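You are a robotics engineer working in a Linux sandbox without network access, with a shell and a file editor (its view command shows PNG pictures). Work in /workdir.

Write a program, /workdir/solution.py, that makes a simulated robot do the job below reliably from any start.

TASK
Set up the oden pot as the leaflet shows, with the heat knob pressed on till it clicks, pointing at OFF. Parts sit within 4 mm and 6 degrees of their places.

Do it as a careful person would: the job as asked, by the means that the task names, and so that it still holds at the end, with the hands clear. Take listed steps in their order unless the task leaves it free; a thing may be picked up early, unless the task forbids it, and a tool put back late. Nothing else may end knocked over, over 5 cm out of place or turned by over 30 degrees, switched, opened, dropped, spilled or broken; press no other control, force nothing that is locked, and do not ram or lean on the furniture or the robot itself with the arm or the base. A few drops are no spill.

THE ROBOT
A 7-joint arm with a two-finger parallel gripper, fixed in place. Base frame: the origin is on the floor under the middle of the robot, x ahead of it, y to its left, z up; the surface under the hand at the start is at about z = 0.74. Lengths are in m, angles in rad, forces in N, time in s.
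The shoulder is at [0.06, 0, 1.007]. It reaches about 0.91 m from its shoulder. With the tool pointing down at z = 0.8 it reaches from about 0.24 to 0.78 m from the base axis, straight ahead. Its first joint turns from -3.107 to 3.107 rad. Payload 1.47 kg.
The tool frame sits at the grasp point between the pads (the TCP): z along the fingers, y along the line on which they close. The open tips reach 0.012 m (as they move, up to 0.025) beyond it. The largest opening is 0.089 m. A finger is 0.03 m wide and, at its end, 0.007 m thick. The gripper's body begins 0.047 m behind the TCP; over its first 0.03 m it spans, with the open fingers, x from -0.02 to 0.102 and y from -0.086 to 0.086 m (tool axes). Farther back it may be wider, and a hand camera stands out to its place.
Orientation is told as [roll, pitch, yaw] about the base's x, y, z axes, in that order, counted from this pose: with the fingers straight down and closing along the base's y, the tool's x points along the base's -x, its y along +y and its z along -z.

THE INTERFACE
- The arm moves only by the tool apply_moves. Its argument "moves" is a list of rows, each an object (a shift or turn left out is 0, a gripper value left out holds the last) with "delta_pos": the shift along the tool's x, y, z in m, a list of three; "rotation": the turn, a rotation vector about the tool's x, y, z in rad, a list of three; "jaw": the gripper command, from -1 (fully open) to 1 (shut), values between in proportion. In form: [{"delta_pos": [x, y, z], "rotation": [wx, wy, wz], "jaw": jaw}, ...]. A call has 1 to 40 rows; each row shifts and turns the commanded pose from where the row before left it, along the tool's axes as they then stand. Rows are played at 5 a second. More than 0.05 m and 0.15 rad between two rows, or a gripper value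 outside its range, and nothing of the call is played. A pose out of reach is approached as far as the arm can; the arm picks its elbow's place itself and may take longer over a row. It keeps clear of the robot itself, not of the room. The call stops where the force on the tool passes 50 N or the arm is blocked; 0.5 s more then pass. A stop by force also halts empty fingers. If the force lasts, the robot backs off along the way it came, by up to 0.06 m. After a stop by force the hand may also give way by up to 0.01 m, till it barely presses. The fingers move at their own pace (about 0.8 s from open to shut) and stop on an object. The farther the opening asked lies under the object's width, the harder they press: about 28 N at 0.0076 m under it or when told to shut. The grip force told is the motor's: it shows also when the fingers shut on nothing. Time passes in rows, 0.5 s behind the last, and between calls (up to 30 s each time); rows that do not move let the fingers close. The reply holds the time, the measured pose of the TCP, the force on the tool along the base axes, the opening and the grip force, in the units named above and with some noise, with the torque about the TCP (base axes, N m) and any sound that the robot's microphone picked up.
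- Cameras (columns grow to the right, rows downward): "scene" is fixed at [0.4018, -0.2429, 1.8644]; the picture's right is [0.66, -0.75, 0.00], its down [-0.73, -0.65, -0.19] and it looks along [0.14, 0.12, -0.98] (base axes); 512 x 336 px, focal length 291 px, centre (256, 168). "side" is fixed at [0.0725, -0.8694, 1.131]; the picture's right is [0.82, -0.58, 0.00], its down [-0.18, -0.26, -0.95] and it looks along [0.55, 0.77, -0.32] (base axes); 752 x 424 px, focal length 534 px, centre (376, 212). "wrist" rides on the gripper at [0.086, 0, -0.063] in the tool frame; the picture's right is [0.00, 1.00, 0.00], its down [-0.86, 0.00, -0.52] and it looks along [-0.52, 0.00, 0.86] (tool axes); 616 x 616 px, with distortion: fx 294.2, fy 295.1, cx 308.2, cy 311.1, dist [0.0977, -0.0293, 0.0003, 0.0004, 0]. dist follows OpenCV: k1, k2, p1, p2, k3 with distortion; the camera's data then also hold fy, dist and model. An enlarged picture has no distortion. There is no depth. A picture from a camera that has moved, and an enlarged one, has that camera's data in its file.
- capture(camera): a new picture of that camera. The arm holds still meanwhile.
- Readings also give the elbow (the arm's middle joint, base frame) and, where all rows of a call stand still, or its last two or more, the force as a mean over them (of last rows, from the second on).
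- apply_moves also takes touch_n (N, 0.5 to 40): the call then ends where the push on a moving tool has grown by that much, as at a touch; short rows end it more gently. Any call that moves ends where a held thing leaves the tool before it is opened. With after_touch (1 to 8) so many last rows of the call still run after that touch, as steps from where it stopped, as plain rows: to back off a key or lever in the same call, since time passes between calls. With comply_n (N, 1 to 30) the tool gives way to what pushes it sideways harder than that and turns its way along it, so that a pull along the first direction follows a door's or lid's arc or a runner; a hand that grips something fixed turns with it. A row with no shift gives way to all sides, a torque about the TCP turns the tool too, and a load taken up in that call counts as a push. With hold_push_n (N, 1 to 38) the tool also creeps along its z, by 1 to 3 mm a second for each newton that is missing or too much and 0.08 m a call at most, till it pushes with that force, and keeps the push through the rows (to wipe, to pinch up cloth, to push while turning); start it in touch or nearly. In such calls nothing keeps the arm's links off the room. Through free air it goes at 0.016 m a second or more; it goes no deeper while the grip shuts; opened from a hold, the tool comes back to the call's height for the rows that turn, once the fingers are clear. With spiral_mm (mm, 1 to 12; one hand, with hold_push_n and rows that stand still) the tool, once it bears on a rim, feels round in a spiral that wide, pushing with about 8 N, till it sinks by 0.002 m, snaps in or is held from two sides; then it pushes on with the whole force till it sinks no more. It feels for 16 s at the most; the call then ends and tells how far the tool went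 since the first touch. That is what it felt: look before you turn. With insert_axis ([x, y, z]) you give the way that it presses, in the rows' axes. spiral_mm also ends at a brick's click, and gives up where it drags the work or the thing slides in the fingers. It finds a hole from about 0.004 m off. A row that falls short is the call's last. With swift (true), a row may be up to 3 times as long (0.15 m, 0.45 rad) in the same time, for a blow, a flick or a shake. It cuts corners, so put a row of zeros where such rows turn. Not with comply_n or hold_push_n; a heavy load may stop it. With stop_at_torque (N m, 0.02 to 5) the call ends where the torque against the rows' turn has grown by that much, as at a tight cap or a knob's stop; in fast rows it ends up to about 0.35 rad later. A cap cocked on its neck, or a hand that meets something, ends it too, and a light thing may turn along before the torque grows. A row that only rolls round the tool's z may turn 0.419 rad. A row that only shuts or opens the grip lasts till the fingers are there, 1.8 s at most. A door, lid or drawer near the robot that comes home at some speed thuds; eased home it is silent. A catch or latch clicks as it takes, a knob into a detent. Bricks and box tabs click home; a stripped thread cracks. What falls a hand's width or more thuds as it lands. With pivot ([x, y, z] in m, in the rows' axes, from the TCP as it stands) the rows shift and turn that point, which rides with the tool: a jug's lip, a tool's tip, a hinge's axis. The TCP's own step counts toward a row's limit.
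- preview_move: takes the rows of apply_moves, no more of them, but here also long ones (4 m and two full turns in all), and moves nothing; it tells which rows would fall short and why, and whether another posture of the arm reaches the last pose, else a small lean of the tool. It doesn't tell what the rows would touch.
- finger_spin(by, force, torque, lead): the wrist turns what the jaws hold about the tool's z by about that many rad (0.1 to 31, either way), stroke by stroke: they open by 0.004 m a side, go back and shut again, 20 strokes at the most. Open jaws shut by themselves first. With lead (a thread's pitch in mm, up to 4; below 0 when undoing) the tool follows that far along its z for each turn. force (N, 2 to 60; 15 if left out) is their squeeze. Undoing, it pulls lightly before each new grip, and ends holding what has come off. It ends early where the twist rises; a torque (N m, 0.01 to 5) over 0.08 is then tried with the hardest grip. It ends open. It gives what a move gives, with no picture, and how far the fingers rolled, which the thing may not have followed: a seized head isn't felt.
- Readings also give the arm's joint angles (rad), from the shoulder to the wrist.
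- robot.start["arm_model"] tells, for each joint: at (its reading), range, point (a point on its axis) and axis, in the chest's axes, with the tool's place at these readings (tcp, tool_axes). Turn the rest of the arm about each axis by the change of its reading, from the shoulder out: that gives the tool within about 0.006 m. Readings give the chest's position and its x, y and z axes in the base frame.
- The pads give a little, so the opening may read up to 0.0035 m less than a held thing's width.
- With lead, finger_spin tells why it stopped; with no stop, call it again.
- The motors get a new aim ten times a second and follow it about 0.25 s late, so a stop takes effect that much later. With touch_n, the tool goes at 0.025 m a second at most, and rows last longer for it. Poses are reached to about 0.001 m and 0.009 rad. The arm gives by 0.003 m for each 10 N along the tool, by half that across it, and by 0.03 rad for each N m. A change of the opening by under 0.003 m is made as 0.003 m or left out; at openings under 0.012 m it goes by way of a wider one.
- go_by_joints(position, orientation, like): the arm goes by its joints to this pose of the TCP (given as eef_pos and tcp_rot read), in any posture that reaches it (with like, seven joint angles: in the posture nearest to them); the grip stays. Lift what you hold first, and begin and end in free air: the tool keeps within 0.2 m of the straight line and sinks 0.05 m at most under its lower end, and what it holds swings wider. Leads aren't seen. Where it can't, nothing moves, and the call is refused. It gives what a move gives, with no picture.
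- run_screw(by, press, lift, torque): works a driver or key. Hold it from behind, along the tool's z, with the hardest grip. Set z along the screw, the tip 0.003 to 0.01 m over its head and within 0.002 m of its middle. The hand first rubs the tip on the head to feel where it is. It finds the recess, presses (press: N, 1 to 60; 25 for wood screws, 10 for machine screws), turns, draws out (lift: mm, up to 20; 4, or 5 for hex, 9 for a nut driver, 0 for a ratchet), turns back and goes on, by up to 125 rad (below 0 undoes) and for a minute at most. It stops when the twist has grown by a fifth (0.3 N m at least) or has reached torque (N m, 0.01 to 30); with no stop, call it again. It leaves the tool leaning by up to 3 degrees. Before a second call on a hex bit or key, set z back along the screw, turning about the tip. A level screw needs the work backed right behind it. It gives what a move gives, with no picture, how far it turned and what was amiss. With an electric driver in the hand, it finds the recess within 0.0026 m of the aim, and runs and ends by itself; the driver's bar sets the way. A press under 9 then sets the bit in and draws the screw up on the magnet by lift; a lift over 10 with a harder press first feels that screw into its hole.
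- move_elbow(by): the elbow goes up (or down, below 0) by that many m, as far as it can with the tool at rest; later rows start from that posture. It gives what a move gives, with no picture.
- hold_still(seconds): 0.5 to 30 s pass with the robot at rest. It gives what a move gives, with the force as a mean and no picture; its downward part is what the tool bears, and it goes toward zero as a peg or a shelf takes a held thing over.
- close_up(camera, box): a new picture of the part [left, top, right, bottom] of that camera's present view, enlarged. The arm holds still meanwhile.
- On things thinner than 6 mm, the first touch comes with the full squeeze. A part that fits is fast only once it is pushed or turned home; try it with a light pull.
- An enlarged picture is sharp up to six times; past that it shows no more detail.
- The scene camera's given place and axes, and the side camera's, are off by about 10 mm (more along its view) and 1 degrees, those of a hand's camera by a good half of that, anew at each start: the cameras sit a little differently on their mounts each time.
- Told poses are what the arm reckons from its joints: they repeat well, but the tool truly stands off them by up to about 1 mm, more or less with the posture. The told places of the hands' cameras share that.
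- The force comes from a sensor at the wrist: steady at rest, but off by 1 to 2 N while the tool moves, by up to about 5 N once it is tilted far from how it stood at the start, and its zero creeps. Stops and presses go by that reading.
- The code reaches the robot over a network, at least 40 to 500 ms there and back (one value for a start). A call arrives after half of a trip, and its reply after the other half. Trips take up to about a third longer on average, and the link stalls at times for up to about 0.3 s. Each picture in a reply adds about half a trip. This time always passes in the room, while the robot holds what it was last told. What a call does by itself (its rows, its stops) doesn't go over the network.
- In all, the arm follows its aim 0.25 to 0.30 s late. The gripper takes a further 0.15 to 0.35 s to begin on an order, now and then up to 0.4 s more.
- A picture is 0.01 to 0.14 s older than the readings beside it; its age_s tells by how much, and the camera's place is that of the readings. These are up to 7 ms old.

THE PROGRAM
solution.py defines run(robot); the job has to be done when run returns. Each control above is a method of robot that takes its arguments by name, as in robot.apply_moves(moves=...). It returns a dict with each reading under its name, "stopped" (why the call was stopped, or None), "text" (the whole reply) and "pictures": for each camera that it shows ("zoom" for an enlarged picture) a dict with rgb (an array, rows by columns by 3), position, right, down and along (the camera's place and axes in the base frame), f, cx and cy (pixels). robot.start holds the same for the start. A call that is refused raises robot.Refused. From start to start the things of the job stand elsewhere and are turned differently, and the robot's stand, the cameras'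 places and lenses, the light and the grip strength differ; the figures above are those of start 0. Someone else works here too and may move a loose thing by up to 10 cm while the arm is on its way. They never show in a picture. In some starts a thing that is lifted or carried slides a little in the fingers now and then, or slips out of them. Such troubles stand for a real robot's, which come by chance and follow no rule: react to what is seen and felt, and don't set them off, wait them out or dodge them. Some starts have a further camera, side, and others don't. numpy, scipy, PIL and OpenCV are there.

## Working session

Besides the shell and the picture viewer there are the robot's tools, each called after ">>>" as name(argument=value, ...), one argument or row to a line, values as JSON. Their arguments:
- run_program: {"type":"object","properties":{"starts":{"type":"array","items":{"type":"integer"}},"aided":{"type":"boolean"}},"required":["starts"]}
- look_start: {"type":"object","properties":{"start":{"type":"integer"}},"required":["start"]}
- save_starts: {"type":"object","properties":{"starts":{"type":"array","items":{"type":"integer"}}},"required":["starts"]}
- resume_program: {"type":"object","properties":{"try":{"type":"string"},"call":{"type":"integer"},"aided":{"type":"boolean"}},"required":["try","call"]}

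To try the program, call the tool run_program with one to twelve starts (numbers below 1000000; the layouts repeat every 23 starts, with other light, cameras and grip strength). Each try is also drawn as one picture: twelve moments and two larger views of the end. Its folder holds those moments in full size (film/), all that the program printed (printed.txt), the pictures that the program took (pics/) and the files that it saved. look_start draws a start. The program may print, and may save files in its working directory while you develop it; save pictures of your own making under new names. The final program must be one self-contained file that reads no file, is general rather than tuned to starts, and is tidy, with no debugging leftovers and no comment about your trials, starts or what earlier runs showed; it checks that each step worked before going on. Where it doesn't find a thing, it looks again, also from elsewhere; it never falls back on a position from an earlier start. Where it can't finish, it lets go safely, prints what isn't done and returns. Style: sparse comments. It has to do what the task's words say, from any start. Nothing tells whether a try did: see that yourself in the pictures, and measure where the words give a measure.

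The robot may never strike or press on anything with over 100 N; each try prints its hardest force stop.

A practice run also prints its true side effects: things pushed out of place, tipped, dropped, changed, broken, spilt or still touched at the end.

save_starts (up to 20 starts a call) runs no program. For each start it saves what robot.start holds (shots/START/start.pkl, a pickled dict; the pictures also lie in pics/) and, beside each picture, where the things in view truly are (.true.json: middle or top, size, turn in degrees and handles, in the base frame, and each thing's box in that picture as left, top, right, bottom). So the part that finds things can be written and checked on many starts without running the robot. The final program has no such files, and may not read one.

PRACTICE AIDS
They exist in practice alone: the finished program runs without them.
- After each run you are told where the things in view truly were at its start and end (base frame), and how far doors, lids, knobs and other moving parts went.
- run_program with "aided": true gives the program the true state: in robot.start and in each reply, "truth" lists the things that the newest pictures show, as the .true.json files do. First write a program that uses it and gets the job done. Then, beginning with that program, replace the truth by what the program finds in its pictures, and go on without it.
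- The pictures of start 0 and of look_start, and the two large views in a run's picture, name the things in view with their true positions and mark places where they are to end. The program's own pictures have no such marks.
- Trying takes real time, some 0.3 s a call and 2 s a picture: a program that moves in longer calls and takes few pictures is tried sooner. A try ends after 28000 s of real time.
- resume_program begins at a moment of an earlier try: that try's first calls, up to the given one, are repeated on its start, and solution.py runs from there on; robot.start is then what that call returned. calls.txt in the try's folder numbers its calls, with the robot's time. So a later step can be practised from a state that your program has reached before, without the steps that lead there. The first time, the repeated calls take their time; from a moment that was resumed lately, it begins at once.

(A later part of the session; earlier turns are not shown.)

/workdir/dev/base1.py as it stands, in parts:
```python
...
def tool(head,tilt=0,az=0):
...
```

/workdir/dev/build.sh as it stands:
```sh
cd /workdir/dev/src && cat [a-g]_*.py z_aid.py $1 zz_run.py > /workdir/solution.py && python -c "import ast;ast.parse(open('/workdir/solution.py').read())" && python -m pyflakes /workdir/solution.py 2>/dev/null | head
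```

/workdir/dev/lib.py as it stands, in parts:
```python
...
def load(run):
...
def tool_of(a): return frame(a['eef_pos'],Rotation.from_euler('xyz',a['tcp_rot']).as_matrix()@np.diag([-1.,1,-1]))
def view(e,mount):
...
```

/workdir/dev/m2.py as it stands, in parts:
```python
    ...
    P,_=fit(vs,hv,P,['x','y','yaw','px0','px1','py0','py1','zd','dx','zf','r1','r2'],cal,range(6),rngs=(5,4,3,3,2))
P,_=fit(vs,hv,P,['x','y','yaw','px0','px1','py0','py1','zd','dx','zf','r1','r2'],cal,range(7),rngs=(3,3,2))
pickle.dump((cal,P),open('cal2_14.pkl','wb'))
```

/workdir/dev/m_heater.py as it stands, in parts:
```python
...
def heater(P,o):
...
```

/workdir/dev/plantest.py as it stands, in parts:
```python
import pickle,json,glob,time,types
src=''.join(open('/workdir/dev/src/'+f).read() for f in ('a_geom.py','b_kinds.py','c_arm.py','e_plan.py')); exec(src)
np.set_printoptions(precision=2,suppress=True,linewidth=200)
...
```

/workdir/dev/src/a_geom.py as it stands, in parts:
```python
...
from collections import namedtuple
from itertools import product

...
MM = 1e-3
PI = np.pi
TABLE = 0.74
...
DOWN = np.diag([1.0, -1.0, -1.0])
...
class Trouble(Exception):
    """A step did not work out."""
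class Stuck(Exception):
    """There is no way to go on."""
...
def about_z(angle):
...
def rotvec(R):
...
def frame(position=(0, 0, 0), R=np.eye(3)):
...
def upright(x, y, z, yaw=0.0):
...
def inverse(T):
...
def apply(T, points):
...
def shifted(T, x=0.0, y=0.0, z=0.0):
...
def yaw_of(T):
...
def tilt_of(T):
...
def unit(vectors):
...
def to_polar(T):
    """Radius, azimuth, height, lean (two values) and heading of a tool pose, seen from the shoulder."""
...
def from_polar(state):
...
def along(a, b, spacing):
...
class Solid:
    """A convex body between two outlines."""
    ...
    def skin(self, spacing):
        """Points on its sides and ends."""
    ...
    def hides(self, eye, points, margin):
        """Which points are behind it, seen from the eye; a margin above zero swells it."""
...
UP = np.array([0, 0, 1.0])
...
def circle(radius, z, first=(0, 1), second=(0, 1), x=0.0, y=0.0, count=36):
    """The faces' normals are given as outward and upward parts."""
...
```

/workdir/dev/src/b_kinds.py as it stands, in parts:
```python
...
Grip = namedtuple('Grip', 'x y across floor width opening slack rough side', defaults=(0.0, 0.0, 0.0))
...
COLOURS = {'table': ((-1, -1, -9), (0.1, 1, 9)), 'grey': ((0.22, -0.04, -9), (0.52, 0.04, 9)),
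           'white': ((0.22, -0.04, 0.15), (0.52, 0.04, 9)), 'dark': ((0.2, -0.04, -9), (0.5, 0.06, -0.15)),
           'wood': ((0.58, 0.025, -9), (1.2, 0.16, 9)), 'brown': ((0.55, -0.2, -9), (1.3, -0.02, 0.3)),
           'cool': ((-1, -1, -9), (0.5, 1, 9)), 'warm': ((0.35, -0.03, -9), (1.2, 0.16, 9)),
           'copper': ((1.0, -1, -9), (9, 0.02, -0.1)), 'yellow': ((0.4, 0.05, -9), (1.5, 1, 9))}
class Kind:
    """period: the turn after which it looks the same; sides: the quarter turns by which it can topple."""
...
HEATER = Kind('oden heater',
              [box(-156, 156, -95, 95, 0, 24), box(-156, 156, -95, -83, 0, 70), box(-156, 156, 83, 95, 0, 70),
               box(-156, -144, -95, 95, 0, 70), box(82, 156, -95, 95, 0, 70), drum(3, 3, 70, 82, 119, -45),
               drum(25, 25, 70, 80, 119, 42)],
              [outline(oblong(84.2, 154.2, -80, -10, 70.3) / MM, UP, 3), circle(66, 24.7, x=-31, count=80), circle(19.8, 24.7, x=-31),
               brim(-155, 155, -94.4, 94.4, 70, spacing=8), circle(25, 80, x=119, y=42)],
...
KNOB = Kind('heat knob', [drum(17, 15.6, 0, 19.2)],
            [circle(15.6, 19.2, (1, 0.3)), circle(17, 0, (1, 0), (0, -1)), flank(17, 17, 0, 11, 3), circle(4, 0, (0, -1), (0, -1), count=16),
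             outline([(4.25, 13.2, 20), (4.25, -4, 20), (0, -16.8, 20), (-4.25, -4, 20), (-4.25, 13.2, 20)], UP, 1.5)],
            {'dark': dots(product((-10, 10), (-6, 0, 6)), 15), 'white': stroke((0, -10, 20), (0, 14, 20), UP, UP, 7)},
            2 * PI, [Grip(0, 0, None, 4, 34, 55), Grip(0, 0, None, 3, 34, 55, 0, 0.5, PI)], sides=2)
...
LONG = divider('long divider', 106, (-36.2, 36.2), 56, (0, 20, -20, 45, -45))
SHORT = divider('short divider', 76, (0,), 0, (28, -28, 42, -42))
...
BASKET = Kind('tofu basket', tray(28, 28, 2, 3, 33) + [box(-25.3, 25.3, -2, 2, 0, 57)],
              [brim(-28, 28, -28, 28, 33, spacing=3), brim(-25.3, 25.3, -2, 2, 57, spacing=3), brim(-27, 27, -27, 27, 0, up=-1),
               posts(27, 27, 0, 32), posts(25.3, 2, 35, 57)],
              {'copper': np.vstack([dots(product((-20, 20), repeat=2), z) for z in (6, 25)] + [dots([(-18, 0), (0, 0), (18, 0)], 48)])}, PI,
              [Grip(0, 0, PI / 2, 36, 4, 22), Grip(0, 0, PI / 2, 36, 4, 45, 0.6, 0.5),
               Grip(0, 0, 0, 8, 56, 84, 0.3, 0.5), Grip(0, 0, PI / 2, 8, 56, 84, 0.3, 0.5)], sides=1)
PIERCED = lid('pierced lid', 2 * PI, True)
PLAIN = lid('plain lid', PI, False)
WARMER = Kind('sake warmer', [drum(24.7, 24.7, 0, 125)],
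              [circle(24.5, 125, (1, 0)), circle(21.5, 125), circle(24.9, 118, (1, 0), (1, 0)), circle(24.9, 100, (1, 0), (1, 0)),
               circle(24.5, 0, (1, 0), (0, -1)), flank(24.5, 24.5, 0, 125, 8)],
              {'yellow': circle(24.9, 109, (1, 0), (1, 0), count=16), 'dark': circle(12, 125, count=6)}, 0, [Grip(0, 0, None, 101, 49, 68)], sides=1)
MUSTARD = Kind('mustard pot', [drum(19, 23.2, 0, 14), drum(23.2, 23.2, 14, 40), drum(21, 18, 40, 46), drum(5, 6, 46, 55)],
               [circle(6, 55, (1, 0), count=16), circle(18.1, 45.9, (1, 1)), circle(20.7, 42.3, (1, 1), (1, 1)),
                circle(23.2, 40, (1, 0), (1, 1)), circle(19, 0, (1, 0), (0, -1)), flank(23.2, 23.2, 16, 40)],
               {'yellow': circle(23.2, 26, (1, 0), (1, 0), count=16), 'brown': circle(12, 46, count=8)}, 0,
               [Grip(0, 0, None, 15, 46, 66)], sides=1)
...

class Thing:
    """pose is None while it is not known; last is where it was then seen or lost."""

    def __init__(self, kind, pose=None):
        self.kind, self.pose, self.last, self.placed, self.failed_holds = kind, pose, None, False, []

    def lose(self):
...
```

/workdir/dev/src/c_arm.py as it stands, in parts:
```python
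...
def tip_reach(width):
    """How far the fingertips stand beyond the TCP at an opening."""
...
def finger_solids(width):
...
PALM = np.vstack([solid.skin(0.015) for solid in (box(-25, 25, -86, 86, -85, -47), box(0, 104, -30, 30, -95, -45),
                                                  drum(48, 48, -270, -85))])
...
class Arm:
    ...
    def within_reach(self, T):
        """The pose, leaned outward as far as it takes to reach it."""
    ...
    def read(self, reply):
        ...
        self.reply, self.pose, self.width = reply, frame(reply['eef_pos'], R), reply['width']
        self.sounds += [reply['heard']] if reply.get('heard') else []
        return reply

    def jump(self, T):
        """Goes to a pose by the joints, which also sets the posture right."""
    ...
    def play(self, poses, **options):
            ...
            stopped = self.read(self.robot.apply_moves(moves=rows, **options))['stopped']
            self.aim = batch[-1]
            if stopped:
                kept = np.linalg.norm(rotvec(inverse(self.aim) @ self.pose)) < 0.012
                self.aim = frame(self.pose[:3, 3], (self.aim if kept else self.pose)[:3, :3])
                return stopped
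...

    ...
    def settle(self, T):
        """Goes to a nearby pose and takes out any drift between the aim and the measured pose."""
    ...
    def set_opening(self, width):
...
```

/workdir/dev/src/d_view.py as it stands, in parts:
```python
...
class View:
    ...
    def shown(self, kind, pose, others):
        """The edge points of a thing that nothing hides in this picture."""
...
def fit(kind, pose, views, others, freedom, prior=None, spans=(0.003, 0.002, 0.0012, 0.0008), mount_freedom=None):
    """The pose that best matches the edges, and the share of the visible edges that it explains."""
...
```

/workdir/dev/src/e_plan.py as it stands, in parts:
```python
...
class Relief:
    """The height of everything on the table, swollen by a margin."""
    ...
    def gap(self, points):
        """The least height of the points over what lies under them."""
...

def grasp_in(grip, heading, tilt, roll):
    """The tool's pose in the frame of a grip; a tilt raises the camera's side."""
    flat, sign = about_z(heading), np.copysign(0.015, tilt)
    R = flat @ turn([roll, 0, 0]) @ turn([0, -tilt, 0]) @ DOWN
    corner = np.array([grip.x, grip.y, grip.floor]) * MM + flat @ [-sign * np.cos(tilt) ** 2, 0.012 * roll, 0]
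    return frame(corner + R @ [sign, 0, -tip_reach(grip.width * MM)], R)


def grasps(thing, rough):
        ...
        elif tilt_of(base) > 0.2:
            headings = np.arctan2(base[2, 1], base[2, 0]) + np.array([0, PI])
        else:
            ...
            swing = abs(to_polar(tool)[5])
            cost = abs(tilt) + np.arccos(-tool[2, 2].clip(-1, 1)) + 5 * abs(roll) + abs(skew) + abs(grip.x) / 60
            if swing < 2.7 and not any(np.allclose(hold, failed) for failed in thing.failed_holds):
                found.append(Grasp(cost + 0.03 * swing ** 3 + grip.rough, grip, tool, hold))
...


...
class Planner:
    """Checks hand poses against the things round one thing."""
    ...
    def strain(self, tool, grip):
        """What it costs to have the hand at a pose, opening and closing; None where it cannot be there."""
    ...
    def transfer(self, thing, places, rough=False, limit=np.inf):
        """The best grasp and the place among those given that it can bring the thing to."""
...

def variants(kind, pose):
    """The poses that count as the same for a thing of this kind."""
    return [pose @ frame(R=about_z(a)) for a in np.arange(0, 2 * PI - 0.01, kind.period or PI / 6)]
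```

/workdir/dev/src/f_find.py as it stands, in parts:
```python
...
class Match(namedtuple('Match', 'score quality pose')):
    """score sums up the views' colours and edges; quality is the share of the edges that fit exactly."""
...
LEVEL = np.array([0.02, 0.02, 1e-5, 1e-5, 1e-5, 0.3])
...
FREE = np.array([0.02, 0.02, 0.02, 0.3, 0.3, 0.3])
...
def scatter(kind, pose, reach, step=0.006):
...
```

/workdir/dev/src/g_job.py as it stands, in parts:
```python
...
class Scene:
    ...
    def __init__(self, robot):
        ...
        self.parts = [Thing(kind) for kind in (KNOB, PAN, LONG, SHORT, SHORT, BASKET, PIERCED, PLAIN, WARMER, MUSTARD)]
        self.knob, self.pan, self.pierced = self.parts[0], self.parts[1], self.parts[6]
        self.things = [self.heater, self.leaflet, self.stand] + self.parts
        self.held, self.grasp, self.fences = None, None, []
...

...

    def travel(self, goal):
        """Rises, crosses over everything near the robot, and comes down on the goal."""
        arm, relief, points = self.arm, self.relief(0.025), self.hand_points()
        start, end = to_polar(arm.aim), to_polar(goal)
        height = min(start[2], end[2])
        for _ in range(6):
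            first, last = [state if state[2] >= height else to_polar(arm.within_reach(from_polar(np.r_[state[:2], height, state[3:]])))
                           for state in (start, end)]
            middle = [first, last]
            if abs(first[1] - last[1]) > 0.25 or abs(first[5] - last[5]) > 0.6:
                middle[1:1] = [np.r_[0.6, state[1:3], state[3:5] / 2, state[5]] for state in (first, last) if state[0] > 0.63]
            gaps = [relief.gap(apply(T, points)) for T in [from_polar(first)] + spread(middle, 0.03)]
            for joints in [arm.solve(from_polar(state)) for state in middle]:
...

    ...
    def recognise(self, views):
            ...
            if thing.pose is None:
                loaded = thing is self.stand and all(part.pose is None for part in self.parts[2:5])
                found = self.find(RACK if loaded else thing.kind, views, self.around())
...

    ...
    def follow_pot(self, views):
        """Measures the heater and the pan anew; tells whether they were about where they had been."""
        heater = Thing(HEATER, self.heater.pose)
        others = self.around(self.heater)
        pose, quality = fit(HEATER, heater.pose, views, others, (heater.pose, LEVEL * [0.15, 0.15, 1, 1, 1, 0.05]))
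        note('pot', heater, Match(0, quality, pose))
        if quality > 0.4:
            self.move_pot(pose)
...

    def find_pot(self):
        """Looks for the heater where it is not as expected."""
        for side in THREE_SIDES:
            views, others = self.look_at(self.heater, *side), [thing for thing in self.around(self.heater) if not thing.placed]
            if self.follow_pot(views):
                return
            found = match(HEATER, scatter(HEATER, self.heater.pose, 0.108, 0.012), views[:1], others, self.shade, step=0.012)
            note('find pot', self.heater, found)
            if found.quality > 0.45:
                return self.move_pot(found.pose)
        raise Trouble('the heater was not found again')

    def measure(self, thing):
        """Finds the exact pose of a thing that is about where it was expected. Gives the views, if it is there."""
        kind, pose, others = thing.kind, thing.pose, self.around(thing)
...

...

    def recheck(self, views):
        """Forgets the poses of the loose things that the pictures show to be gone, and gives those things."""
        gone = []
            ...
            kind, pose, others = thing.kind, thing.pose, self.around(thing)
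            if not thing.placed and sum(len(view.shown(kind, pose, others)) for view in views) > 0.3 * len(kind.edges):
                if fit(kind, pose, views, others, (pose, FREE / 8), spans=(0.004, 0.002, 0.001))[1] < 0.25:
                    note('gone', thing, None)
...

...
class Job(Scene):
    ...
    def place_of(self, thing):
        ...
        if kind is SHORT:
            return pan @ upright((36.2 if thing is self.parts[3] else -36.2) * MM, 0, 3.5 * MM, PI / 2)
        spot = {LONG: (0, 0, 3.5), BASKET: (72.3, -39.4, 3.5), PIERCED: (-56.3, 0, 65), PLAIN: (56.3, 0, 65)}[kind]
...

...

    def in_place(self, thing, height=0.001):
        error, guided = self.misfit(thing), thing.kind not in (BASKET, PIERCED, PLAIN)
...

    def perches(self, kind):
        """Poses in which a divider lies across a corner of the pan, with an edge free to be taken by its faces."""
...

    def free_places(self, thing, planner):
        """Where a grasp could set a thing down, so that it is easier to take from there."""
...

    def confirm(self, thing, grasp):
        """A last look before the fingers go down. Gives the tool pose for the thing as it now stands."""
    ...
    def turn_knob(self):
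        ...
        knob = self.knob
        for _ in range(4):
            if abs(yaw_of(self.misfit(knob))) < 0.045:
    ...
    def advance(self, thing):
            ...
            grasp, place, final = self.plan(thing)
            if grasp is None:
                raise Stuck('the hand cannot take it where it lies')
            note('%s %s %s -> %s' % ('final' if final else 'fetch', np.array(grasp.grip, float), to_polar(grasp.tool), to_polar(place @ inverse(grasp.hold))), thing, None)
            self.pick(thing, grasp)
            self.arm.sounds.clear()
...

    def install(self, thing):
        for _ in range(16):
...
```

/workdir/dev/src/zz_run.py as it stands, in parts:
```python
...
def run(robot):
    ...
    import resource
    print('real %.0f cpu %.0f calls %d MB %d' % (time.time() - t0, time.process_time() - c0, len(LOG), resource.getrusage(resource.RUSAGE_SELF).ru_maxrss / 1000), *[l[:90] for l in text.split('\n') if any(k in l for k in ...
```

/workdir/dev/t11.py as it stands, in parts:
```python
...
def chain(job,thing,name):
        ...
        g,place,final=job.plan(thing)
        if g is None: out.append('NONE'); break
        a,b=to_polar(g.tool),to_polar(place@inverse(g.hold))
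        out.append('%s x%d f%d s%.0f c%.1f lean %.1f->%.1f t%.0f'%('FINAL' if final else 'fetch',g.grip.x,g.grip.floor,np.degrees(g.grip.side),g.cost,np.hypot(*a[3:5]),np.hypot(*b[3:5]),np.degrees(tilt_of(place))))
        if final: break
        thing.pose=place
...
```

```bash
cd /workdir/dev && python -c "
from lib import *
for d in sorted(glob.glob('/workdir/runs/01[5-7]*/log.pkl')):
    L=[e for e in pickle.load(open(d,'rb')) if 'joint angles' in e]
    J=np.array([e['joint angles'] for e in L]); az=np.array([to_polar(tool_of(e))[1] for e in L])
    print(d.split('/')[3],'j1-az',np.percentile(J[:,0]-az,[0,50,100]),'j2',np.percentile(J[:,1],[0,50,100]),'j3',np.percentile(J[:,2],[0,50,100]),'elbow z',np.percentile([e['elbow'][2] for e in L],[0,50]))
    for e in L:
        for k in e:
            if k.startswith('out of'): print('     ',e['n'],e[k],e['joint angles'])
L=[e for e in pickle.load(open('/workdir/runs/017_start12/log.pkl','rb')) if 'joint angles' in e]
last=np.zeros(7)
for e in L[:300]:
    J=np.array(e['joint angles'])
    if abs(J[2]-last[2])>.3: print(e['n'],e['call'],to_polar(tool_of(e)),J,np.array(e['elbow'])); last=J
"
```

```text
015_start10 j1-az [-0.21  0.14  0.79] j2 [-0.32  0.15  1.26] j3 [-0.9  -0.14  0.37] elbow z [1.05 1.29]
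015_start2 j1-az [-0.1   0.4   0.94] j2 [-0.92 -0.05  1.15] j3 [-0.93 -0.44  0.09] elbow z [1.09 1.28]
015_start3 j1-az [-0.33  0.13  0.74] j2 [-0.46  0.14  1.13] j3 [-0.61 -0.17  0.32] elbow z [1.09 1.29]
015_start5 j1-az [-0.97  0.31  0.78] j2 [-0.32  0.29  1.39] j3 [-0.82 -0.35  1.24] elbow z [1.01 1.27]
015_start6 j1-az [-0.32  0.22  0.75] j2 [-0.56  0.12  0.95] j3 [-0.67 -0.34  0.25] elbow z [1.14 1.28]
015_start9 j1-az [-0.15  0.34  0.96] j2 [-0.81 -0.02  1.28] j3 [-0.81 -0.41  0.17] elbow z [1.05 1.29]
016_start10 j1-az [-0.58  0.08  0.73] j2 [-0.31  0.66  1.12] j3 [-0.87 -0.08  0.67] elbow z [1.09 1.21]
016_start2 j1-az [-0.36  0.47  0.86] j2 [-0.69  0.49  0.97] j3 [-0.96 -0.59  0.57] elbow z [1.15 1.25]
016_start3 j1-az [-0.4   0.09  0.74] j2 [-0.31  0.65  1.09] j3 [-0.67 -0.18  0.49] elbow z [1.1  1.21]
016_start5 j1-az [-0.33  0.1   0.73] j2 [-0.31  0.63  1.25] j3 [-0.6  -0.17  0.45] elbow z [1.05 1.22]
016_start8 j1-az [-0.16  0.01  0.73] j2 [-0.31  0.61  1.1 ] j3 [-0.6  -0.    0.25] elbow z [1.09 1.22]
016_start9 j1-az [-0.22  0.22  0.75] j2 [-0.46  0.61  1.25] j3 [-0.68 -0.28  0.29] elbow z [1.05 1.22]
017_start11 j1-az [-0.43  0.15  0.9 ] j2 [-0.5   0.27  1.31] j3 [-0.84 -0.17  0.62] elbow z [1.04 1.28]
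017_start12 j1-az [-2.72 -1.68  0.73] j2 [-1.77 -1.14  1.32] j3 [-0.72  1.35  2.26] elbow z [0.99 1.12]
      292 row 3 (row 3: joint 1 at its end (1 is at the shoulder); short by 0.013 m and 0.07 rad) [-3.061, -1.356, 1.55, 1.07, 1.389, 1.688, -0.653]
      294 row 1 (row 1: joint 1 at its end (1 is at the shoulder); short by 0.004 m and 0.017 rad) [-3.061, -1.363, 1.56, 1.072, 1.391, 1.674, -0.702]
      295 row 1 (row 1: joint 1 at its end (1 is at the shoulder); short by 0.005 m and 0.035 rad) [-3.063, -1.368, 1.567, 1.07, 1.393, 1.667, -0.728]
      297 row 1 (row 1: joint 1 at its end (1 is at the shoulder); short by 0.006 m and 0.035 rad) [-3.06, -1.375, 1.573, 1.077, 1.398, 1.655, -0.764]
      300 row 3 (row 3: joint 1 at its end (1 is at the shoulder); short by 0.006 m and 0.035 rad) [-3.061, -1.456, 1.639, 1.087, 1.436, 1.559, -0.894]
      301 row 1 (row 1: joint 1 at its end (1 is at the shoulder); short by 0.007 m and 0.035 rad) [-3.06, -1.487, 1.592, 1.089, 1.489, 1.585, -0.904]
      304 row 1 (row 1: joint 1 at its end (1 is at the shoulder); short by 0.007 m and 0.0 rad) [-3.061, -1.431, 1.616, 1.079, 1.428, 1.59, -0.904]
      398 row 1 (row 1: joint 1 at its end (1 is at the shoulder); short by 0.005 m and 0.017 rad) [-3.056, -1.548, 1.611, 0.833, 1.651, 1.4, -0.67]
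      401 row 2 (row 2: joint 1 at its end (1 is at the shoulder); short by 0.013 m and 0.0 rad) [-3.06, -1.478, 1.587, 0.822, 1.614, 1.463, -0.658]
017_start13 j1-az [-0.16  0.14  0.73] j2 [-0.31  0.17  1.24] j3 [-0.64 -0.21  0.33] elbow z [1.05 1.29]
017_start6 j1-az [-0.12  0.42  2.87] j2 [-1.34  0.03  1.11] j3 [-2.57 -0.42  0.13] elbow z [1.04 1.25]
6 apply_moves [ 0.5  -0.8   1.18  0.   -0.45  0.  ] [-0.07 -0.32 -0.59  1.85 -0.25  1.11  0.17] [ 0.01 -0.03  1.3 ]
10 apply_moves [ 0.41 -0.15  1.02 -0.    0.   -2.  ] [-0.06 -0.23 -0.08  2.12 -0.02  1.25  2.02] [ 0.04 -0.    1.3 ]
35 apply_moves [ 0.59 -0.86  0.85  0.    0.    0.  ] [-0.38  0.61 -0.59  1.63  0.39  1.02 -0.24] [ 0.24 -0.1   1.22]
49 apply_moves [ 0.55 -0.13  0.86 -0.   -0.    1.09] [ 0.03  0.38 -0.18  1.87  0.08  0.9  -1.15] [ 0.22 -0.    1.26]
85 apply_moves [ 0.5   0.56  1.01  0.    0.   -0.54] [ 0.43  0.09  0.13  1.82 -0.01  1.23  0.55] [0.13 0.04 1.29]
142 apply_moves [ 0.67  0.37  0.89  0.    0.   -0.77] [ 0.06  0.84  0.53  1.12 -0.41  1.28  0.96] [0.31 0.04 1.17]
175 apply_moves [ 0.69  0.4   0.86 -0.    0.    0.77] [-0.01  1.07  0.87  0.98 -0.75  1.37 -0.47] [0.33 0.04 1.12]
204 apply_moves [ 0.85 -0.53  0.85 -0.08 -0.7  -0.11] [-0.7   1.24  0.41  0.78 -0.74  0.53  0.48] [ 0.3  -0.17  1.06]
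222 apply_moves [ 0.62 -0.77  0.85  0.26 -0.66  0.37] [-1.63  0.64  0.73  2.1  -0.89 -0.04  0.17] [ 0.08 -0.21  1.22]
246 apply_moves [ 0.47 -0.15  0.91  0.    0.    0.59] [-1.43  0.33  1.36  2.1  -0.38  1.01 -0.31] [ 0.12 -0.1   1.28]
255 apply_moves [ 0.43 -0.18  1.11  0.   -0.   -0.94] [-2.21  0.29  2.2   1.8  -0.23  1.52  1.14] [ 0.06 -0.07  1.3 ]
261 apply_moves [ 0.44 -0.79  0.9   0.    0.   -0.  ] [-2.34  0.51  1.66  2.22 -0.58  1.05  0.45] [ 0.   -0.13  1.26]
266 apply_moves [ 0.46 -0.79  0.83 -0.   -0.   -0.21] [-1.96  0.52  1.22  2.21 -0.67  0.85  0.69] [ 0.05 -0.17  1.25]
274 apply_moves [ 0.35 -0.27  0.89 -0.   -0.    0.72] [-2.2   0.75  2.02  2.54 -0.75  1.12 -0.11] [-0.01 -0.18  1.24]
292 apply_moves [ 0.67 -0.53  0.88 -0.   -0.    0.18] [-3.06 -1.36  1.55  1.07  1.39  1.69 -0.65] [ 0.35 -0.03  1.07]
309 apply_moves [ 0.57 -0.45  1.01 -0.01  0.   -1.43] [-2.72 -1.25  1.23  1.42  1.28  1.94  0.78] [0.33 0.07 1.11]
327 apply_moves [ 0.57 -0.43  0.78 -0.    0.    0.91] [-2.58 -1.49  1.58  1.7   1.49  1.55 -1.62] [0.34 0.11 1.03]
331 apply_moves [ 0.44 -0.1   0.92  0.   -0.    0.55] [-1.94 -1.45  1.21  2.12  1.27  1.81 -1.43] [0.21 0.25 1.06]
340 apply_moves [ 0.43 -0.18  1.11 -0.   -0.   -0.95] [-2.27 -1.28  0.86  1.68  1.11  2.2   0.05] [0.26 0.18 1.12]
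346 apply_moves [ 0.62 -0.17  0.94  0.   -0.   -0.  ] [-2.56 -1.37  1.32  1.31  1.44  1.86 -0.59] [0.33 0.11 1.08]
362 apply_moves [ 0.31 -0.2   1.01 -0.    0.    0.15] [-1.9  -1.5   0.83  2.32  0.96  2.03 -1.2 ] [0.19 0.26 1.06]
383 apply_moves [ 0.7  -0.36  0.87 -0.01 -0.19 -0.  ] [-2.82 -1.54  1.33  1.22  1.72  1.63 -0.52] [0.35 0.04 1.03]
```

```bash
cd /workdir/dev && cp -r src src_017 && python - <<'E'
import re
def sub(f,a,b,n=1):
    s=open('src/'+f).read(); assert s.count(a)>=1,(f,a); assert n!=1 or s.count(a)==1,(f,a,s.count(a)); open('src/'+f,'w').write(s.replace(a,b))
def between(f,a,b,new):
    s=open('src/'+f).read(); i=s.index(a); j=s.index(b,i) if b else len(s); open('src/'+f,'w').write(s[:i]+new+s[j:])

# arm
sub('c_arm.py',"""        self.sounds += [reply['heard']]""","""        self.joints = np.array(reply['joint angles'])
        self.sounds += [reply['heard']]""")
sub('c_arm.py',"""            self.aim = batch[-1]
            if stopped:""","""            self.aim = batch[-1]
            if 'out of reach' in self.reply['text'] or np.linalg.norm((self.aim - self.pose)[:3, 3]) > 0.03:
                stopped = stopped or 'the arm fell short'
            if stopped:""")

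# grasps
sub('e_plan.py',"""    corner = np.array([grip.x, grip.y, grip.floor]) * MM + flat @ [-sign * np.cos(tilt) ** 2, 0.012 * roll, 0]
""","""    depth = grip.width / 125 * np.sin(tilt) ** 2 - np.cos(tilt) ** 2
    corner = np.array([grip.x, grip.y, grip.floor]) * MM + flat @ [sign * depth, 0.012 * roll, 0]
""")
sub('e_plan.py',"""np.arctan2(base[2, 1], base[2, 0]) + np.array([0, PI])""","""np.arctan2(base[2, 1], base[2, 0]) + np.add.outer([0, PI], np.arange(-3, 4) * 0.12).ravel()""")
sub('e_plan.py',"""5 * abs(roll) + abs(skew) + abs(grip.x) / 60""","""5 * abs(roll) + abs(skew) + abs(grip.x) / 60
            cost += abs(tool[2, 1]) * kind.round""")
sub('b_kinds.py',"""'dark': circle(12, 125, count=6)}, 0, [Grip(0, 0, None, 101, 49, 68)], sides=1)""","""'dark': circle(12, 125, count=6)}, 0,
              [Grip(0, 0, None, 101, 49, 68), Grip(0, 0, None, 50, 49, 68, 0, 0.05)], sides=1)""")
sub('b_kinds.py',"""class Thing:
""","""def joined(things):
    \"\"\"The first thing with the others in it, as one kind that shows what is seen from above.\"\"\"
    places = [inverse(things[0].pose) @ thing.pose for thing in things]
    solids = [Solid(apply(T, solid.first), apply(T, solid.second)) for T, thing in zip(places, things) for solid in thing.kind.solids]

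    def from_above(rows, T):
        rows = np.c_[apply(T, rows[:, :3]), (rows[:, 3:12].reshape(-1, 3) @ T[:3, :3].T).reshape(-1, 9), rows[:, 12]]
        return rows[~np.any([solid.hides(UP, rows[:, :3], -0.001) for solid in solids], axis=0)]

    kind = things[0].kind
    paint = {list(COLOURS)[tint]: from_above(kind.paint[kind.tints == tint], places[0]) for tint in set(kind.tints)}
    return Kind(kind.name, solids, [from_above(thing.kind.edges, T) for T, thing in zip(places, things)], paint, kind.period)


class Thing:
""")

# scene
sub('g_job.py',"""    def travel(self, goal):
        \"\"\"Rises""","""    def travel(self, goal):
        \"\"\"Goes to a pose; where the shoulder has wound up, it first unwinds high over the table.\"\"\"
        if abs(self.arm.joints[2]) > (1.6 if self.held else 1.0):
            high = from_polar([0.5, to_polar(self.arm.aim)[1] / 2, TABLE + 0.42, 0, 0, 0])
            self.cross(high)
            note('unwind %s' % self.arm.joints, self.heater, None)
            self.expect(None if self.arm.jump(high) else 'the arm could not unwind')
            note('unwound %s' % self.arm.joints, self.heater, None)
        self.cross(goal)

    def cross(self, goal):
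        \"\"\"Rises""")
between('g_job.py',"    def find_pot(self):","    def measure(self","""    def find_pot(self):
        \"\"\"Looks for the heater where it is not as expected.\"\"\"
        pot = [self.heater] + [part for part in self.parts if part.placed]
        for side in THREE_SIDES:
            views = self.look_at(self.heater, *side)
            if self.follow_pot(views):
                return
            found = match(joined(pot), scatter(HEATER, self.heater.pose, 0.108, 0.012), views[:1], self.around(*pot), self.shade, step=0.012)
            note('find pot', self.heater, found)
            if found.quality > 0.55:
                return self.move_pot(found.pose)
        raise Trouble('the heater was not found again')

""")
sub('g_job.py',"""        heater = Thing(HEATER, self.heater.pose)
        others = self.around(self.heater)
        pose, quality = fit(HEATER, heater.pose, views, others, (heater.pose, LEVEL * [0.15, 0.15, 1, 1, 1, 0.05]))
        note('pot', heater, Match(0, quality, pose))
""","""        pose = self.heater.pose
        pose, quality = fit(HEATER, pose, views, self.around(self.heater), (pose, LEVEL * [0.15, 0.15, 1, 1, 1, 0.05]))
        note('pot', self.heater, Match(0, quality, pose))
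""")

between('g_job.py',"    def free_places(self","    def confirm(self","""    def free_spots(self, thing):
        \"\"\"Bare spots on the table within easy reach, the nearest first.\"\"\"
        room = (thing.kind.height / 2 if thing.kind is WARMER else thing.kind.radius) + 0.03
        relief = Relief(self.around(thing), room)
        spots = [from_polar([radius, azimuth, TABLE, 0, 0, 0])[:3, 3]
                 for radius in np.arange(0.36, 0.66, 0.03) for azimuth in np.arange(-1.2, 1.2, 0.06)]
        spots = [spot for spot in spots if relief.gap(spot[None]) > -0.001 and self.inset(spot) > room]
        return sorted(spots, key=lambda spot: np.linalg.norm(spot - thing.pose[:3, 3]))

    def free_places(self, thing, planner, lying=False):
        \"\"\"Where a grasp could stand or lay a thing, so that it is easier to take from there.\"\"\"
        kind, spots = thing.kind, self.free_spots(thing)
        poses = [upright(*spot, yaw) for spot in spots[:15] + spots[15::4] for yaw in np.arange(16) * PI / 8]
        options = np.array(poses + (self.perches(kind) if kind in (LONG, SHORT) else [])).reshape(-1, 4, 4)
        goals, verdicts = variants(kind, self.place_of(thing)), {}

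        def easy(number, place):
            if number not in verdicts:
                onward = poses[number // 16 * 16:][:16] if lying else goals
                limit = 2.3 if lying else 3.5 if number >= len(poses) else 1.0
                verdicts[number] = planner.transfer(Thing(kind, place), lambda _: onward, lying, limit)[0]
            return verdicts[number]

        def places(grasp):
            candidates = options
            if lying:
                # Laid down by a quarter turn about the closing line, with its top along x.
                line = grasp.hold[1, :3] * np.sign(np.cross(grasp.hold[1, :3], UP) @ -grasp.hold[2, :3])
                R = np.array([UP, -line, np.cross(UP, -line)])
                candidates = options @ frame((0, 0, grasp.grip.width * MM / 2), R) @ inverse(kind.middle)
            tools = candidates @ inverse(grasp.hold)
            costs = 4 * np.linalg.norm(tools[:, :3, 3] - grasp.tool[:3, 3], axis=1) - (tools[:, :3, :3] * grasp.tool[:3, :3]).sum((1, 2)) / 4
            for number in np.argsort(costs):
                if verdicts.get(number, True) and planner.strain(tools[number], grasp.grip) is not None and easy(number, candidates[number]):
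                    return [candidates[number]]
            return []
        return places

    # ---- handling

    def plan(self, thing):
        \"\"\"A grasp, the place that it brings the thing to, and whether that is the thing's own.\"\"\"
        planner, kind = Planner(self.arm, self.around(thing) + self.fences), thing.kind
        if not kind.round or tilt_of(thing.pose) < 0.2:
            goals = variants(kind, self.place_of(thing))
            grasp, place = planner.transfer(thing, lambda _: goals)
            if grasp:
                return grasp, place, True
        grasp, place = planner.transfer(thing, self.free_places(thing, planner), rough=True)
        if grasp is None and tilt_of(thing.pose) > 0.2 and kind in (KNOB, BASKET, WARMER, MUSTARD):
            grasp, place = planner.transfer(thing, self.free_places(thing, planner, lying=True), rough=True)
        return grasp, place, False

    def plan_push(self, thing):
        \"\"\"The first and last tool pose of a push that brings a thing to where it can be taken, or nearer to there.\"\"\"
        pose, spots = thing.pose, np.array(self.free_spots(thing)).reshape(-1, 3)
        pushes = Planner(self.arm, self.around(thing) + self.fences).pushes(thing)
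        pushes.sort(key=lambda push: np.linalg.norm(spots - (pose @ thing.kind.middle)[:3, 3] - push.shift, axis=1).min(initial=1))
        for push in sorted(pushes[:16], key=lambda push: np.linalg.norm(push.shift)):
            thing.pose = shifted(pose, *push.shift)
            grasp, thing.pose = self.plan(thing)[0], pose
            if grasp:
                return push
        if not pushes:
            raise Stuck('the hand cannot get at it where it lies')
        return pushes[0]

    def push(self, thing):
        \"\"\"Pushes a thing along with the shut fingertips.\"\"\"
        arm, push = self.arm, self.plan_push(thing)
        note('push %s from %s' % (push.shift, to_polar(push.first)), thing, None)
        arm.set_opening(0)
        self.travel(arm.within_reach(shifted(push.first, z=0.06)))
        arm.line(shifted(push.first, z=0.02))
        arm.line(shifted(push.first, z=-0.002), pace=0.004, touch_n=4)
        if arm.pose[2, 3] < push.first[2, 3] + 0.004:
            arm.settle(shifted(arm.aim, z=0.0003))
            arm.line(shifted(arm.aim, *(push.last - push.first)[:3, 3]), pace=0.005, touch_n=10)
            thing.pose = shifted(thing.pose, *(push.shift + (arm.aim - push.last)[:3, 3] * [1, 1, 0]))
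            arm.line(shifted(arm.aim, *(-0.005 * unit(push.shift))))
        thing.failed_holds.clear()
        self.withdraw()

""")
sub('g_job.py',"""            if grasp is None:
                raise Stuck('the hand cannot take it where it lies')
""","""            if grasp is None:
                self.push(thing)
                return False
""")
sub('e_plan.py',"""

def variants(""","""
    def pushes(self, thing):
        \"\"\"Ways to slide a thing along without meeting another.\"\"\"
        points, outline = apply(thing.pose, thing.kind.skin), Relief([thing], 0.006, floor=0)
        axis = thing.pose[:, 2 if thing.kind.round else 0]
        least, found = min(self.tight.gap(points), 0) - 0.002, []
        for angle, length in product(np.arctan2(axis[1], axis[0]) + np.arange(8) * PI / 4, (0.02, 0.04, 0.07, 0.11)):
            way = about_z(angle)[:, 0]
            if self.tight.gap(points + along(0 * way, length * way, 0.004)[:, None]).min() > least:
                strokes = (self.stroke(outline, points.mean(0) + about_z(angle)[:, 1] * aside, way * length, about_z(angle + twist))
                           for aside, twist in product((0, 0.01, -0.01), np.arange(4) * PI / 2))
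                found += islice(filter(None, strokes), 1)
        return found

    def stroke(self, outline, spot, shift, flat):
        \"\"\"The push along a line through a spot, with the fingertips as low as they can be; None where there is no room.\"\"\"
        fingers, way = np.vstack([solid.skin(0.005) for solid in finger_solids(0)]), unit(shift)
        for lean in np.arange(0, 1.0, 0.2):
            R = from_polar(to_polar(frame(spot, flat @ DOWN)) - [0, 0, 0, 0, lean, 0])[:3, :3]
            first = frame(spot - R[:, 2] * tip_reach(0), R)
            first = shifted(first, z=TABLE - apply(first, fingers)[:, 2].min())
            while outline.gap(apply(first, fingers)) < 0:
                first = shifted(first, *(-0.003 * way))
            swept = apply(first, fingers) + along(0 * way, shift + 0.008 * way, 0.008)[:, None]
            lift = 0.0012 - self.tight.gap(swept).min()
            first = shifted(first, z=lift)
            last = shifted(first, *(shift + 0.008 * way))
            if outline.gap(swept[2] + lift * UP) < -0.0015 and all(self.strain(T, SHUT) is not None for T in (first, last)):
                return Push(shift, first, last)
        return None


def variants(""")
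sub('e_plan.py',"""

def grasp_in(""","""Push = namedtuple('Push', 'shift first last')
SHUT = Grip(0, 0, None, 0, 0, 0)


def grasp_in(""")
sub('a_geom.py',"from itertools import product","from itertools import islice, product")
E
python - <<'E'
s=open('/workdir/dev/t11.py').read()
s=s.replace("if g is None: out.append('NONE'); break","""if g is None:
            try: p=job.plan_push(thing)
            except Stuck: out.append('NONE'); break
            thing.pose=shifted(thing.pose,*p.shift); out.append('push%s'%(p.shift[:2]*1000).round()); continue""").replace("range(4)","range(7)")
s=s.replace("""'%s x%d f%d s%.0f c%.1f lean %.1f->%.1f t%.0f'%('FINAL' if final else 'fetch',g.grip.x,g.grip.floor,np.degrees(g.grip.side),g.cost,""","""'OK' if final else 'f%d s%.0f %.1f>%.1f t%.0f'%(g.grip.floor,np.degrees(g.grip.side),""")
open('/workdir/dev/t11.py','w').write(s)
E
cd /workdir/dev && timeout 560 sh par.sh t11.py all
```

```text
(no output)
```

```bash
cd /workdir/dev && pkill -f t11.py; cat o0.txt o1.txt
```

```text
015_start2
knob side f4 s0 0.1>0.1 t90|f4 s0 0.4>1.2 t0|OK 6s
knob side2 f4 s0 0.1>0.1 t90|f4 s0 0.5>1.1 t0|OK 12s
knob inverted f3 s180 0.4>1.2 t90|f4 s0 0.4>1.2 t0|OK 12s
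long flat f27 s-90 0.0>0.0 t90|OK 2s
long lean47 f30 s0 0.8>0.2 t0|OK 2s
long outward push[-36. 104.]|push[-36. 104.]|push[-66. -23.]|push[-36. 104.]|push[  36. -104.]|push[-36. 104.]|push[  36. -104.] 140s
long flat outward push[-23.  66.]|f27 s90 0.0>0.0 t90|OK 14s
short lean24 f49 s0 0.4>0.1 t0|OK 1s
short lean47 push[-7. 19.]|f49 s0 1.0>0.7 t0|OK 6s
short flat on stand f27 s90 0.0>0.0 t90|OK 2s
short flat f27 s90 0.0>0.0 t90|OK 1s
tofu basket side r0.68 f8 s0 0.3>1.3 t0|OK 1s
tofu basket side r0.68 f8 s0 0.3>1.3 t0|OK 2s
tofu basket side r0.68 f8 s0 1.0>0.6 t0|OK 3s
sake warmer side r0.61 f101 s0 0.2>1.4 t0|OK 3s
sake warmer side r0.61 f101 s0 0.5>1.1 t0|OK 2s
sake warmer side r0.61 f101 s0 0.1>1.5 t0|OK 1s
mustard pot side r0.70 f15 s0 0.4>1.2 t0|OK 2s
mustard pot side r0.70 f15 s0 0.3>1.3 t0|OK 2s
mustard pot side r0.70 f15 s0 0.9>0.7 t0|OK 3s
015_start9
knob side f4 s0 0.5>1.1 t0|OK 1s
knob side2 f4 s0 1.2>0.4 t0|OK 2s
knob inverted f3 s180 0.4>1.2 t90|f4 s0 0.6>1.0 t0|OK 16s
long flat f27 s-90 0.0>0.0 t90|OK 1s
long lean47 f30 s0 0.8>0.0 t0|OK 1s
long outward push[-18. 109.]|push[-18. 109.]|push[-69. -11.]|push[-69. -11.]|push[-32.  23.]|push[-32.  23.]|push[-32.  23.] 134s
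long flat outward NONE 5s
short lean24 f49 s0 0.4>0.1 t0|OK 1s
short lean47 push[-3. 20.]|f49 s0 1.0>0.7 t0|OK 6s
short flat on stand f27 s90 0.0>0.0 t90|OK 1s
short flat f27 s90 0.0>0.0 t90|OK 1s
015_start5
knob side f4 s0 0.1>0.0 t90|f4 s0 0.4>1.2 t0|OK 4s
knob side2 f4 s0 0.5>1.1 t0|OK 2s
knob inverted f3 s180 0.4>1.2 t90|f4 s0 0.6>1.0 t0|OK 11s
long flat f27 s-90 0.0>0.0 t90|OK 2s
long lean47 f30 s0 0.8>0.2 t0|OK 1s
long outward push[-56.  95.]|push[-56.  95.]|push[-95. -56.]|push[18. 68.]|push[-18. -68.]|push[18. 68.]|push[-18. -68.] 145s
long flat outward push[-56.  95.]|push[-56.  95.]|push[-17. -10.]|f27 s90 0.0>0.0 t90|OK 57s
short lean24 f49 s0 0.4>0.1 t0|OK 1s
short lean47 push[-10.  17.]|f49 s0 1.1>0.8 t0|OK 7s
short flat on stand f27 s90 0.0>0.0 t90|OK 1s
short flat f27 s90 0.0>0.0 t90|OK 1s
tofu basket side r0.91 push[ -9. -18.]|push[ 9. 18.]|push[ -9. -18.]|push[ 9. 18.]|push[ -9. -18.]|push[ 9. 18.]|push[ -9. -18.] 136s
tofu basket side r0.91 push[ -7. -19.]|push[ -7. -19.]|push[18.  8.]|push[18.  8.]|NONE 90s
tofu basket side r0.91 push[  1. -20.]|NONE 28s
sake warmer side r0.74 f101 s0 0.0>1.6 t0|OK 1s
sake warmer side r0.74 f50 s0 0.1>1.5 t0|OK 1s
sake warmer side r0.74 f101 s0 0.4>1.6 t0|OK 1s
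mustard pot side r0.86 push[-105.  -33.]|f15 s0 0.4>0.0 t90|f15 s0 0.4>1.3 t0|OK 32s
mustard pot side r0.86 push[-18.  -8.]|f15 s0 0.4>0.0 t90|f15 s0 0.4>1.2 t0|OK 15s
mustard pot side r0.86 f15 s0 0.4>0.4 t90|f15 s0 0.9>0.7 t0|OK 6s
```

```bash
cd /workdir/dev && cat > ed.py <<'E'
def sub(f,a,b,n=1):
    s=open('/workdir/dev/src/'+f).read(); assert s.count(a)>=1,(f,a); assert n!=1 or s.count(a)==1,(f,a,s.count(a)); open('/workdir/dev/src/'+f,'w').write(s.replace(a,b))
def between(f,a,b,new):
    s=open('/workdir/dev/src/'+f).read(); i=s.index(a); j=s.index(b,i) if b else len(s); open('/workdir/dev/src/'+f,'w').write(s[:i]+new+s[j:])
E
python - <<'E'
from ed import *
sub('e_plan.py',"""        fingers, way = np.vstack([solid.skin(0.005) for solid in finger_solids(0)]), unit(shift)
        for lean in np.arange(0, 1.0, 0.2):""","""        fingers, way = np.vstack([PALM] + [solid.skin(0.005) for solid in finger_solids(0)]), unit(shift)
        for lean in np.arange(0, 1.1, 0.2):""")
sub('g_job.py',"""    def recheck(self, views):
""","""    def in_sight(self, thing, views):
        return sum(len(view.shown(thing.kind, thing.pose, self.around(thing))) for view in views) > 0.3 * len(thing.kind.edges)

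    def recheck(self, views):
""")
sub('g_job.py',"""            if not thing.placed and sum(len(view.shown(kind, pose, others)) for view in views) > 0.3 * len(kind.edges):
""","""            if not thing.placed and self.in_sight(thing, views):
""")
sub('g_job.py',"""        self.knob, self.pan, self.pierced = self.parts[0], self.parts[1], self.parts[6]
""","""        self.knob, self.pan, *self.dividers, self.basket, self.pierced, self.plain, self.warmer, self.mustard = self.parts
""")
sub('g_job.py',"for part in self.parts[2:5])","for part in self.dividers)")
sub('g_job.py',"thing is self.parts[3]","thing is self.dividers[1]")
between('g_job.py',"    def in_place(self","    def perches(","""    def in_place(self, thing, height=0.001, slack=0.0022):
        error, guided = self.misfit(thing), thing.kind not in (BASKET, PIERCED, PLAIN)
        note('error %s %.1f' % (error[:3, 3] / MM, np.degrees(yaw_of(error))), thing, None)
        return (np.linalg.norm(error[:2, 3]) < (0.0035 if guided else slack) and abs(error[2, 3]) < height
                and tilt_of(error) < 0.08 and abs(yaw_of(error)) < (0.3 if thing is self.knob else 0.06))

    def sits(self, thing):
        \"\"\"Looks at the pot and tells whether the thing is in its place.\"\"\"
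        kind, views = thing.kind, self.look_at(self.heater, self.square_heading(self.heater))
        if self.follow_pot(views):
            self.review(views[1:], thing)
        place = self.nearest_place(thing, thing.pose)
        views, others = [views[0], self.enlarge(views[0], Thing(kind, place))], self.around(thing)
        level, quality = fit(kind, place, views, others, (place, LEVEL / 4))
        free = fit(kind, level, views, others, (level @ kind.middle, FREE / 4))
        note('check free %.2f' % free[1], thing, Match(0, quality, level))
        if quality > max(0.5, free[1] - 0.1):
            thing.pose = level
            if self.in_place(thing):
                return True
        self.follow_pot(self.locate(thing)[::2])
        return self.in_place(thing, 0.003)

    def review(self, views, newest):
        \"\"\"Reopens the step of a part that has been pushed from its place, unless another part keeps it there.\"\"\"
        for part, cover in ((self.basket, self.plain), (self.pierced, self.warmer), (self.plain, None), (self.warmer, None), (self.mustard, None)):
            if part.placed and self.in_sight(part, views):
                kept = self.refit(part, views) > 0.3 and self.in_place(part, 0.003, 0.0033)
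                part.placed = kept or (cover is not None and (cover is newest or cover.placed))
                if not part.placed:
                    note('REOPENED', part, None)

""")
between('g_job.py',"    def install(self",None,"""    def set_up(self):
        self.survey()
        while self.pending():
            thing = self.pending()[0]
            thing.tries += 1
            if thing.tries > 20:
                raise Stuck(f'the {thing.kind.name} would not go into its place')
            try:
                thing.placed = self.advance(thing)
            except Trouble as trouble:
                note(f'TROUBLE {trouble}', thing, None)
                self.free_hand()

    def pending(self):
        return [part for part in self.parts if not part.placed]


def run(robot):
    job = Job(robot)
    try:
        job.set_up()
    except (Trouble, Stuck, robot.Refused) as reason:
        job.free_hand()
        print(f'not done ({reason}):', ', '.join(part.kind.name for part in job.pending()))
    job.capture()
""")
sub('b_kinds.py',"""        self.kind, self.pose, self.last, self.placed, self.failed_holds = kind, pose, None, False, []
""","""        self.kind, self.pose, self.last = kind, pose, None
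        self.placed, self.tries, self.failed_holds = False, 0, []
""")
sub('z_aid.py',"('CRASH', 'TROUBLE', 'not done')][:6]","('CRASH', 'TROUBLE', 'not done', 'REOPENED', ': push', 'unwind')][:8]") if False else None
s=open('src/zz_run.py').read()
s=s.replace("""[l[:90] for l in text.split('\\n') if any(k in l for k in ('CRASH', 'TROUBLE', 'not done'))][:6]""","""[l[:60] for l in text.split('\\n') if any(k in l for k in ('CRASH', 'TROUBLE', 'not done', 'REOPENED')) and 'forced' not in l][:8]""")
open('src/zz_run.py','w').write(s)
E
cat > src/x_drops.py <<'E'

def drop_on_way(job, goal, row):
    arm = job.arm
    def play(poses, **k):
        batch = [arm.aim] + list(poses[:row + 3]); rows = []
        for i, (a, b) in enumerate(zip(batch, batch[1:])):
            s = inverse(a) @ b; rows.append({'delta_pos': s[:3, 3].tolist(), 'rotation': rotvec(s).tolist()})
            if i == min(row, len(batch) - 2): rows[-1]['jaw'] = float(1 - (arm.width + .005) / 0.0445)
        arm.read(arm.robot.apply_moves(moves=rows)); arm.aim = arm.pose
        del arm.play
        arm.reply['stopped'] = 'left the tool'
        try: job.expect(None)
        except Trouble: raise Trouble('forced drop')
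    arm.play = play
    job.cross(goal)

def _put(job, thing, place, _put=Job.put):
    rnd = job.__dict__.setdefault('rnd', np.random.default_rng(int(job.heater.pose[0, 3] * 1e6)))
    if not getattr(thing, 'dropped', 0):
        thing.dropped = 1; k = thing.kind; st = to_polar(job.arm.aim)
        mode = SCRIPT(k, rnd)
        note('forced ' + mode, thing, None)
        if mode == 'way':
            drop_on_way(job, job.over(thing, place), rnd.integers(0, 12))
        elif mode == 'early':
            drop_on_way(job, job.over(thing, place), rnd.integers(0, 4))
        elif mode == 'tilt':
            spot = job.free_spots(thing)[rnd.integers(0, 6)]; p = to_polar(frame(spot, DOWN))
            lean = -1.25 if k.sides else -.4
            T = from_polar([max(p[0], .58), p[1], TABLE + .09 + .06 * (k is WARMER), 0, lean, 0])
            job.travel(T); drop_on_way(job, shifted(job.arm.aim, z=.002), 0)
        elif mode == 'flat':
            spot = job.free_spots(thing)[rnd.integers(0, 3)]; p = to_polar(frame(spot, DOWN))
            job.travel(from_polar([p[0], p[1], TABLE + .11, .6 * rnd.choice([-1, 1]), 0, rnd.uniform(-.5, .5)])); drop_on_way(job, shifted(job.arm.aim, z=.002), 0)
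    return _put(job, thing, place)
Job.put = _put
E
cat src/x_drops.py > src/x1.py; cat >> src/x1.py <<'E'
def SCRIPT(k, rnd):
    if k is LONG: return 'flat'
    if k is SHORT: return rnd.choice(['early', 'flat', 'none'])
    if k.sides: return 'tilt'
    return 'none'
E
sh build.sh x1.py; rm -rf ../runs/00[3-9]_* ../runs/01[0-4]_*
```

```text
(no output)
```

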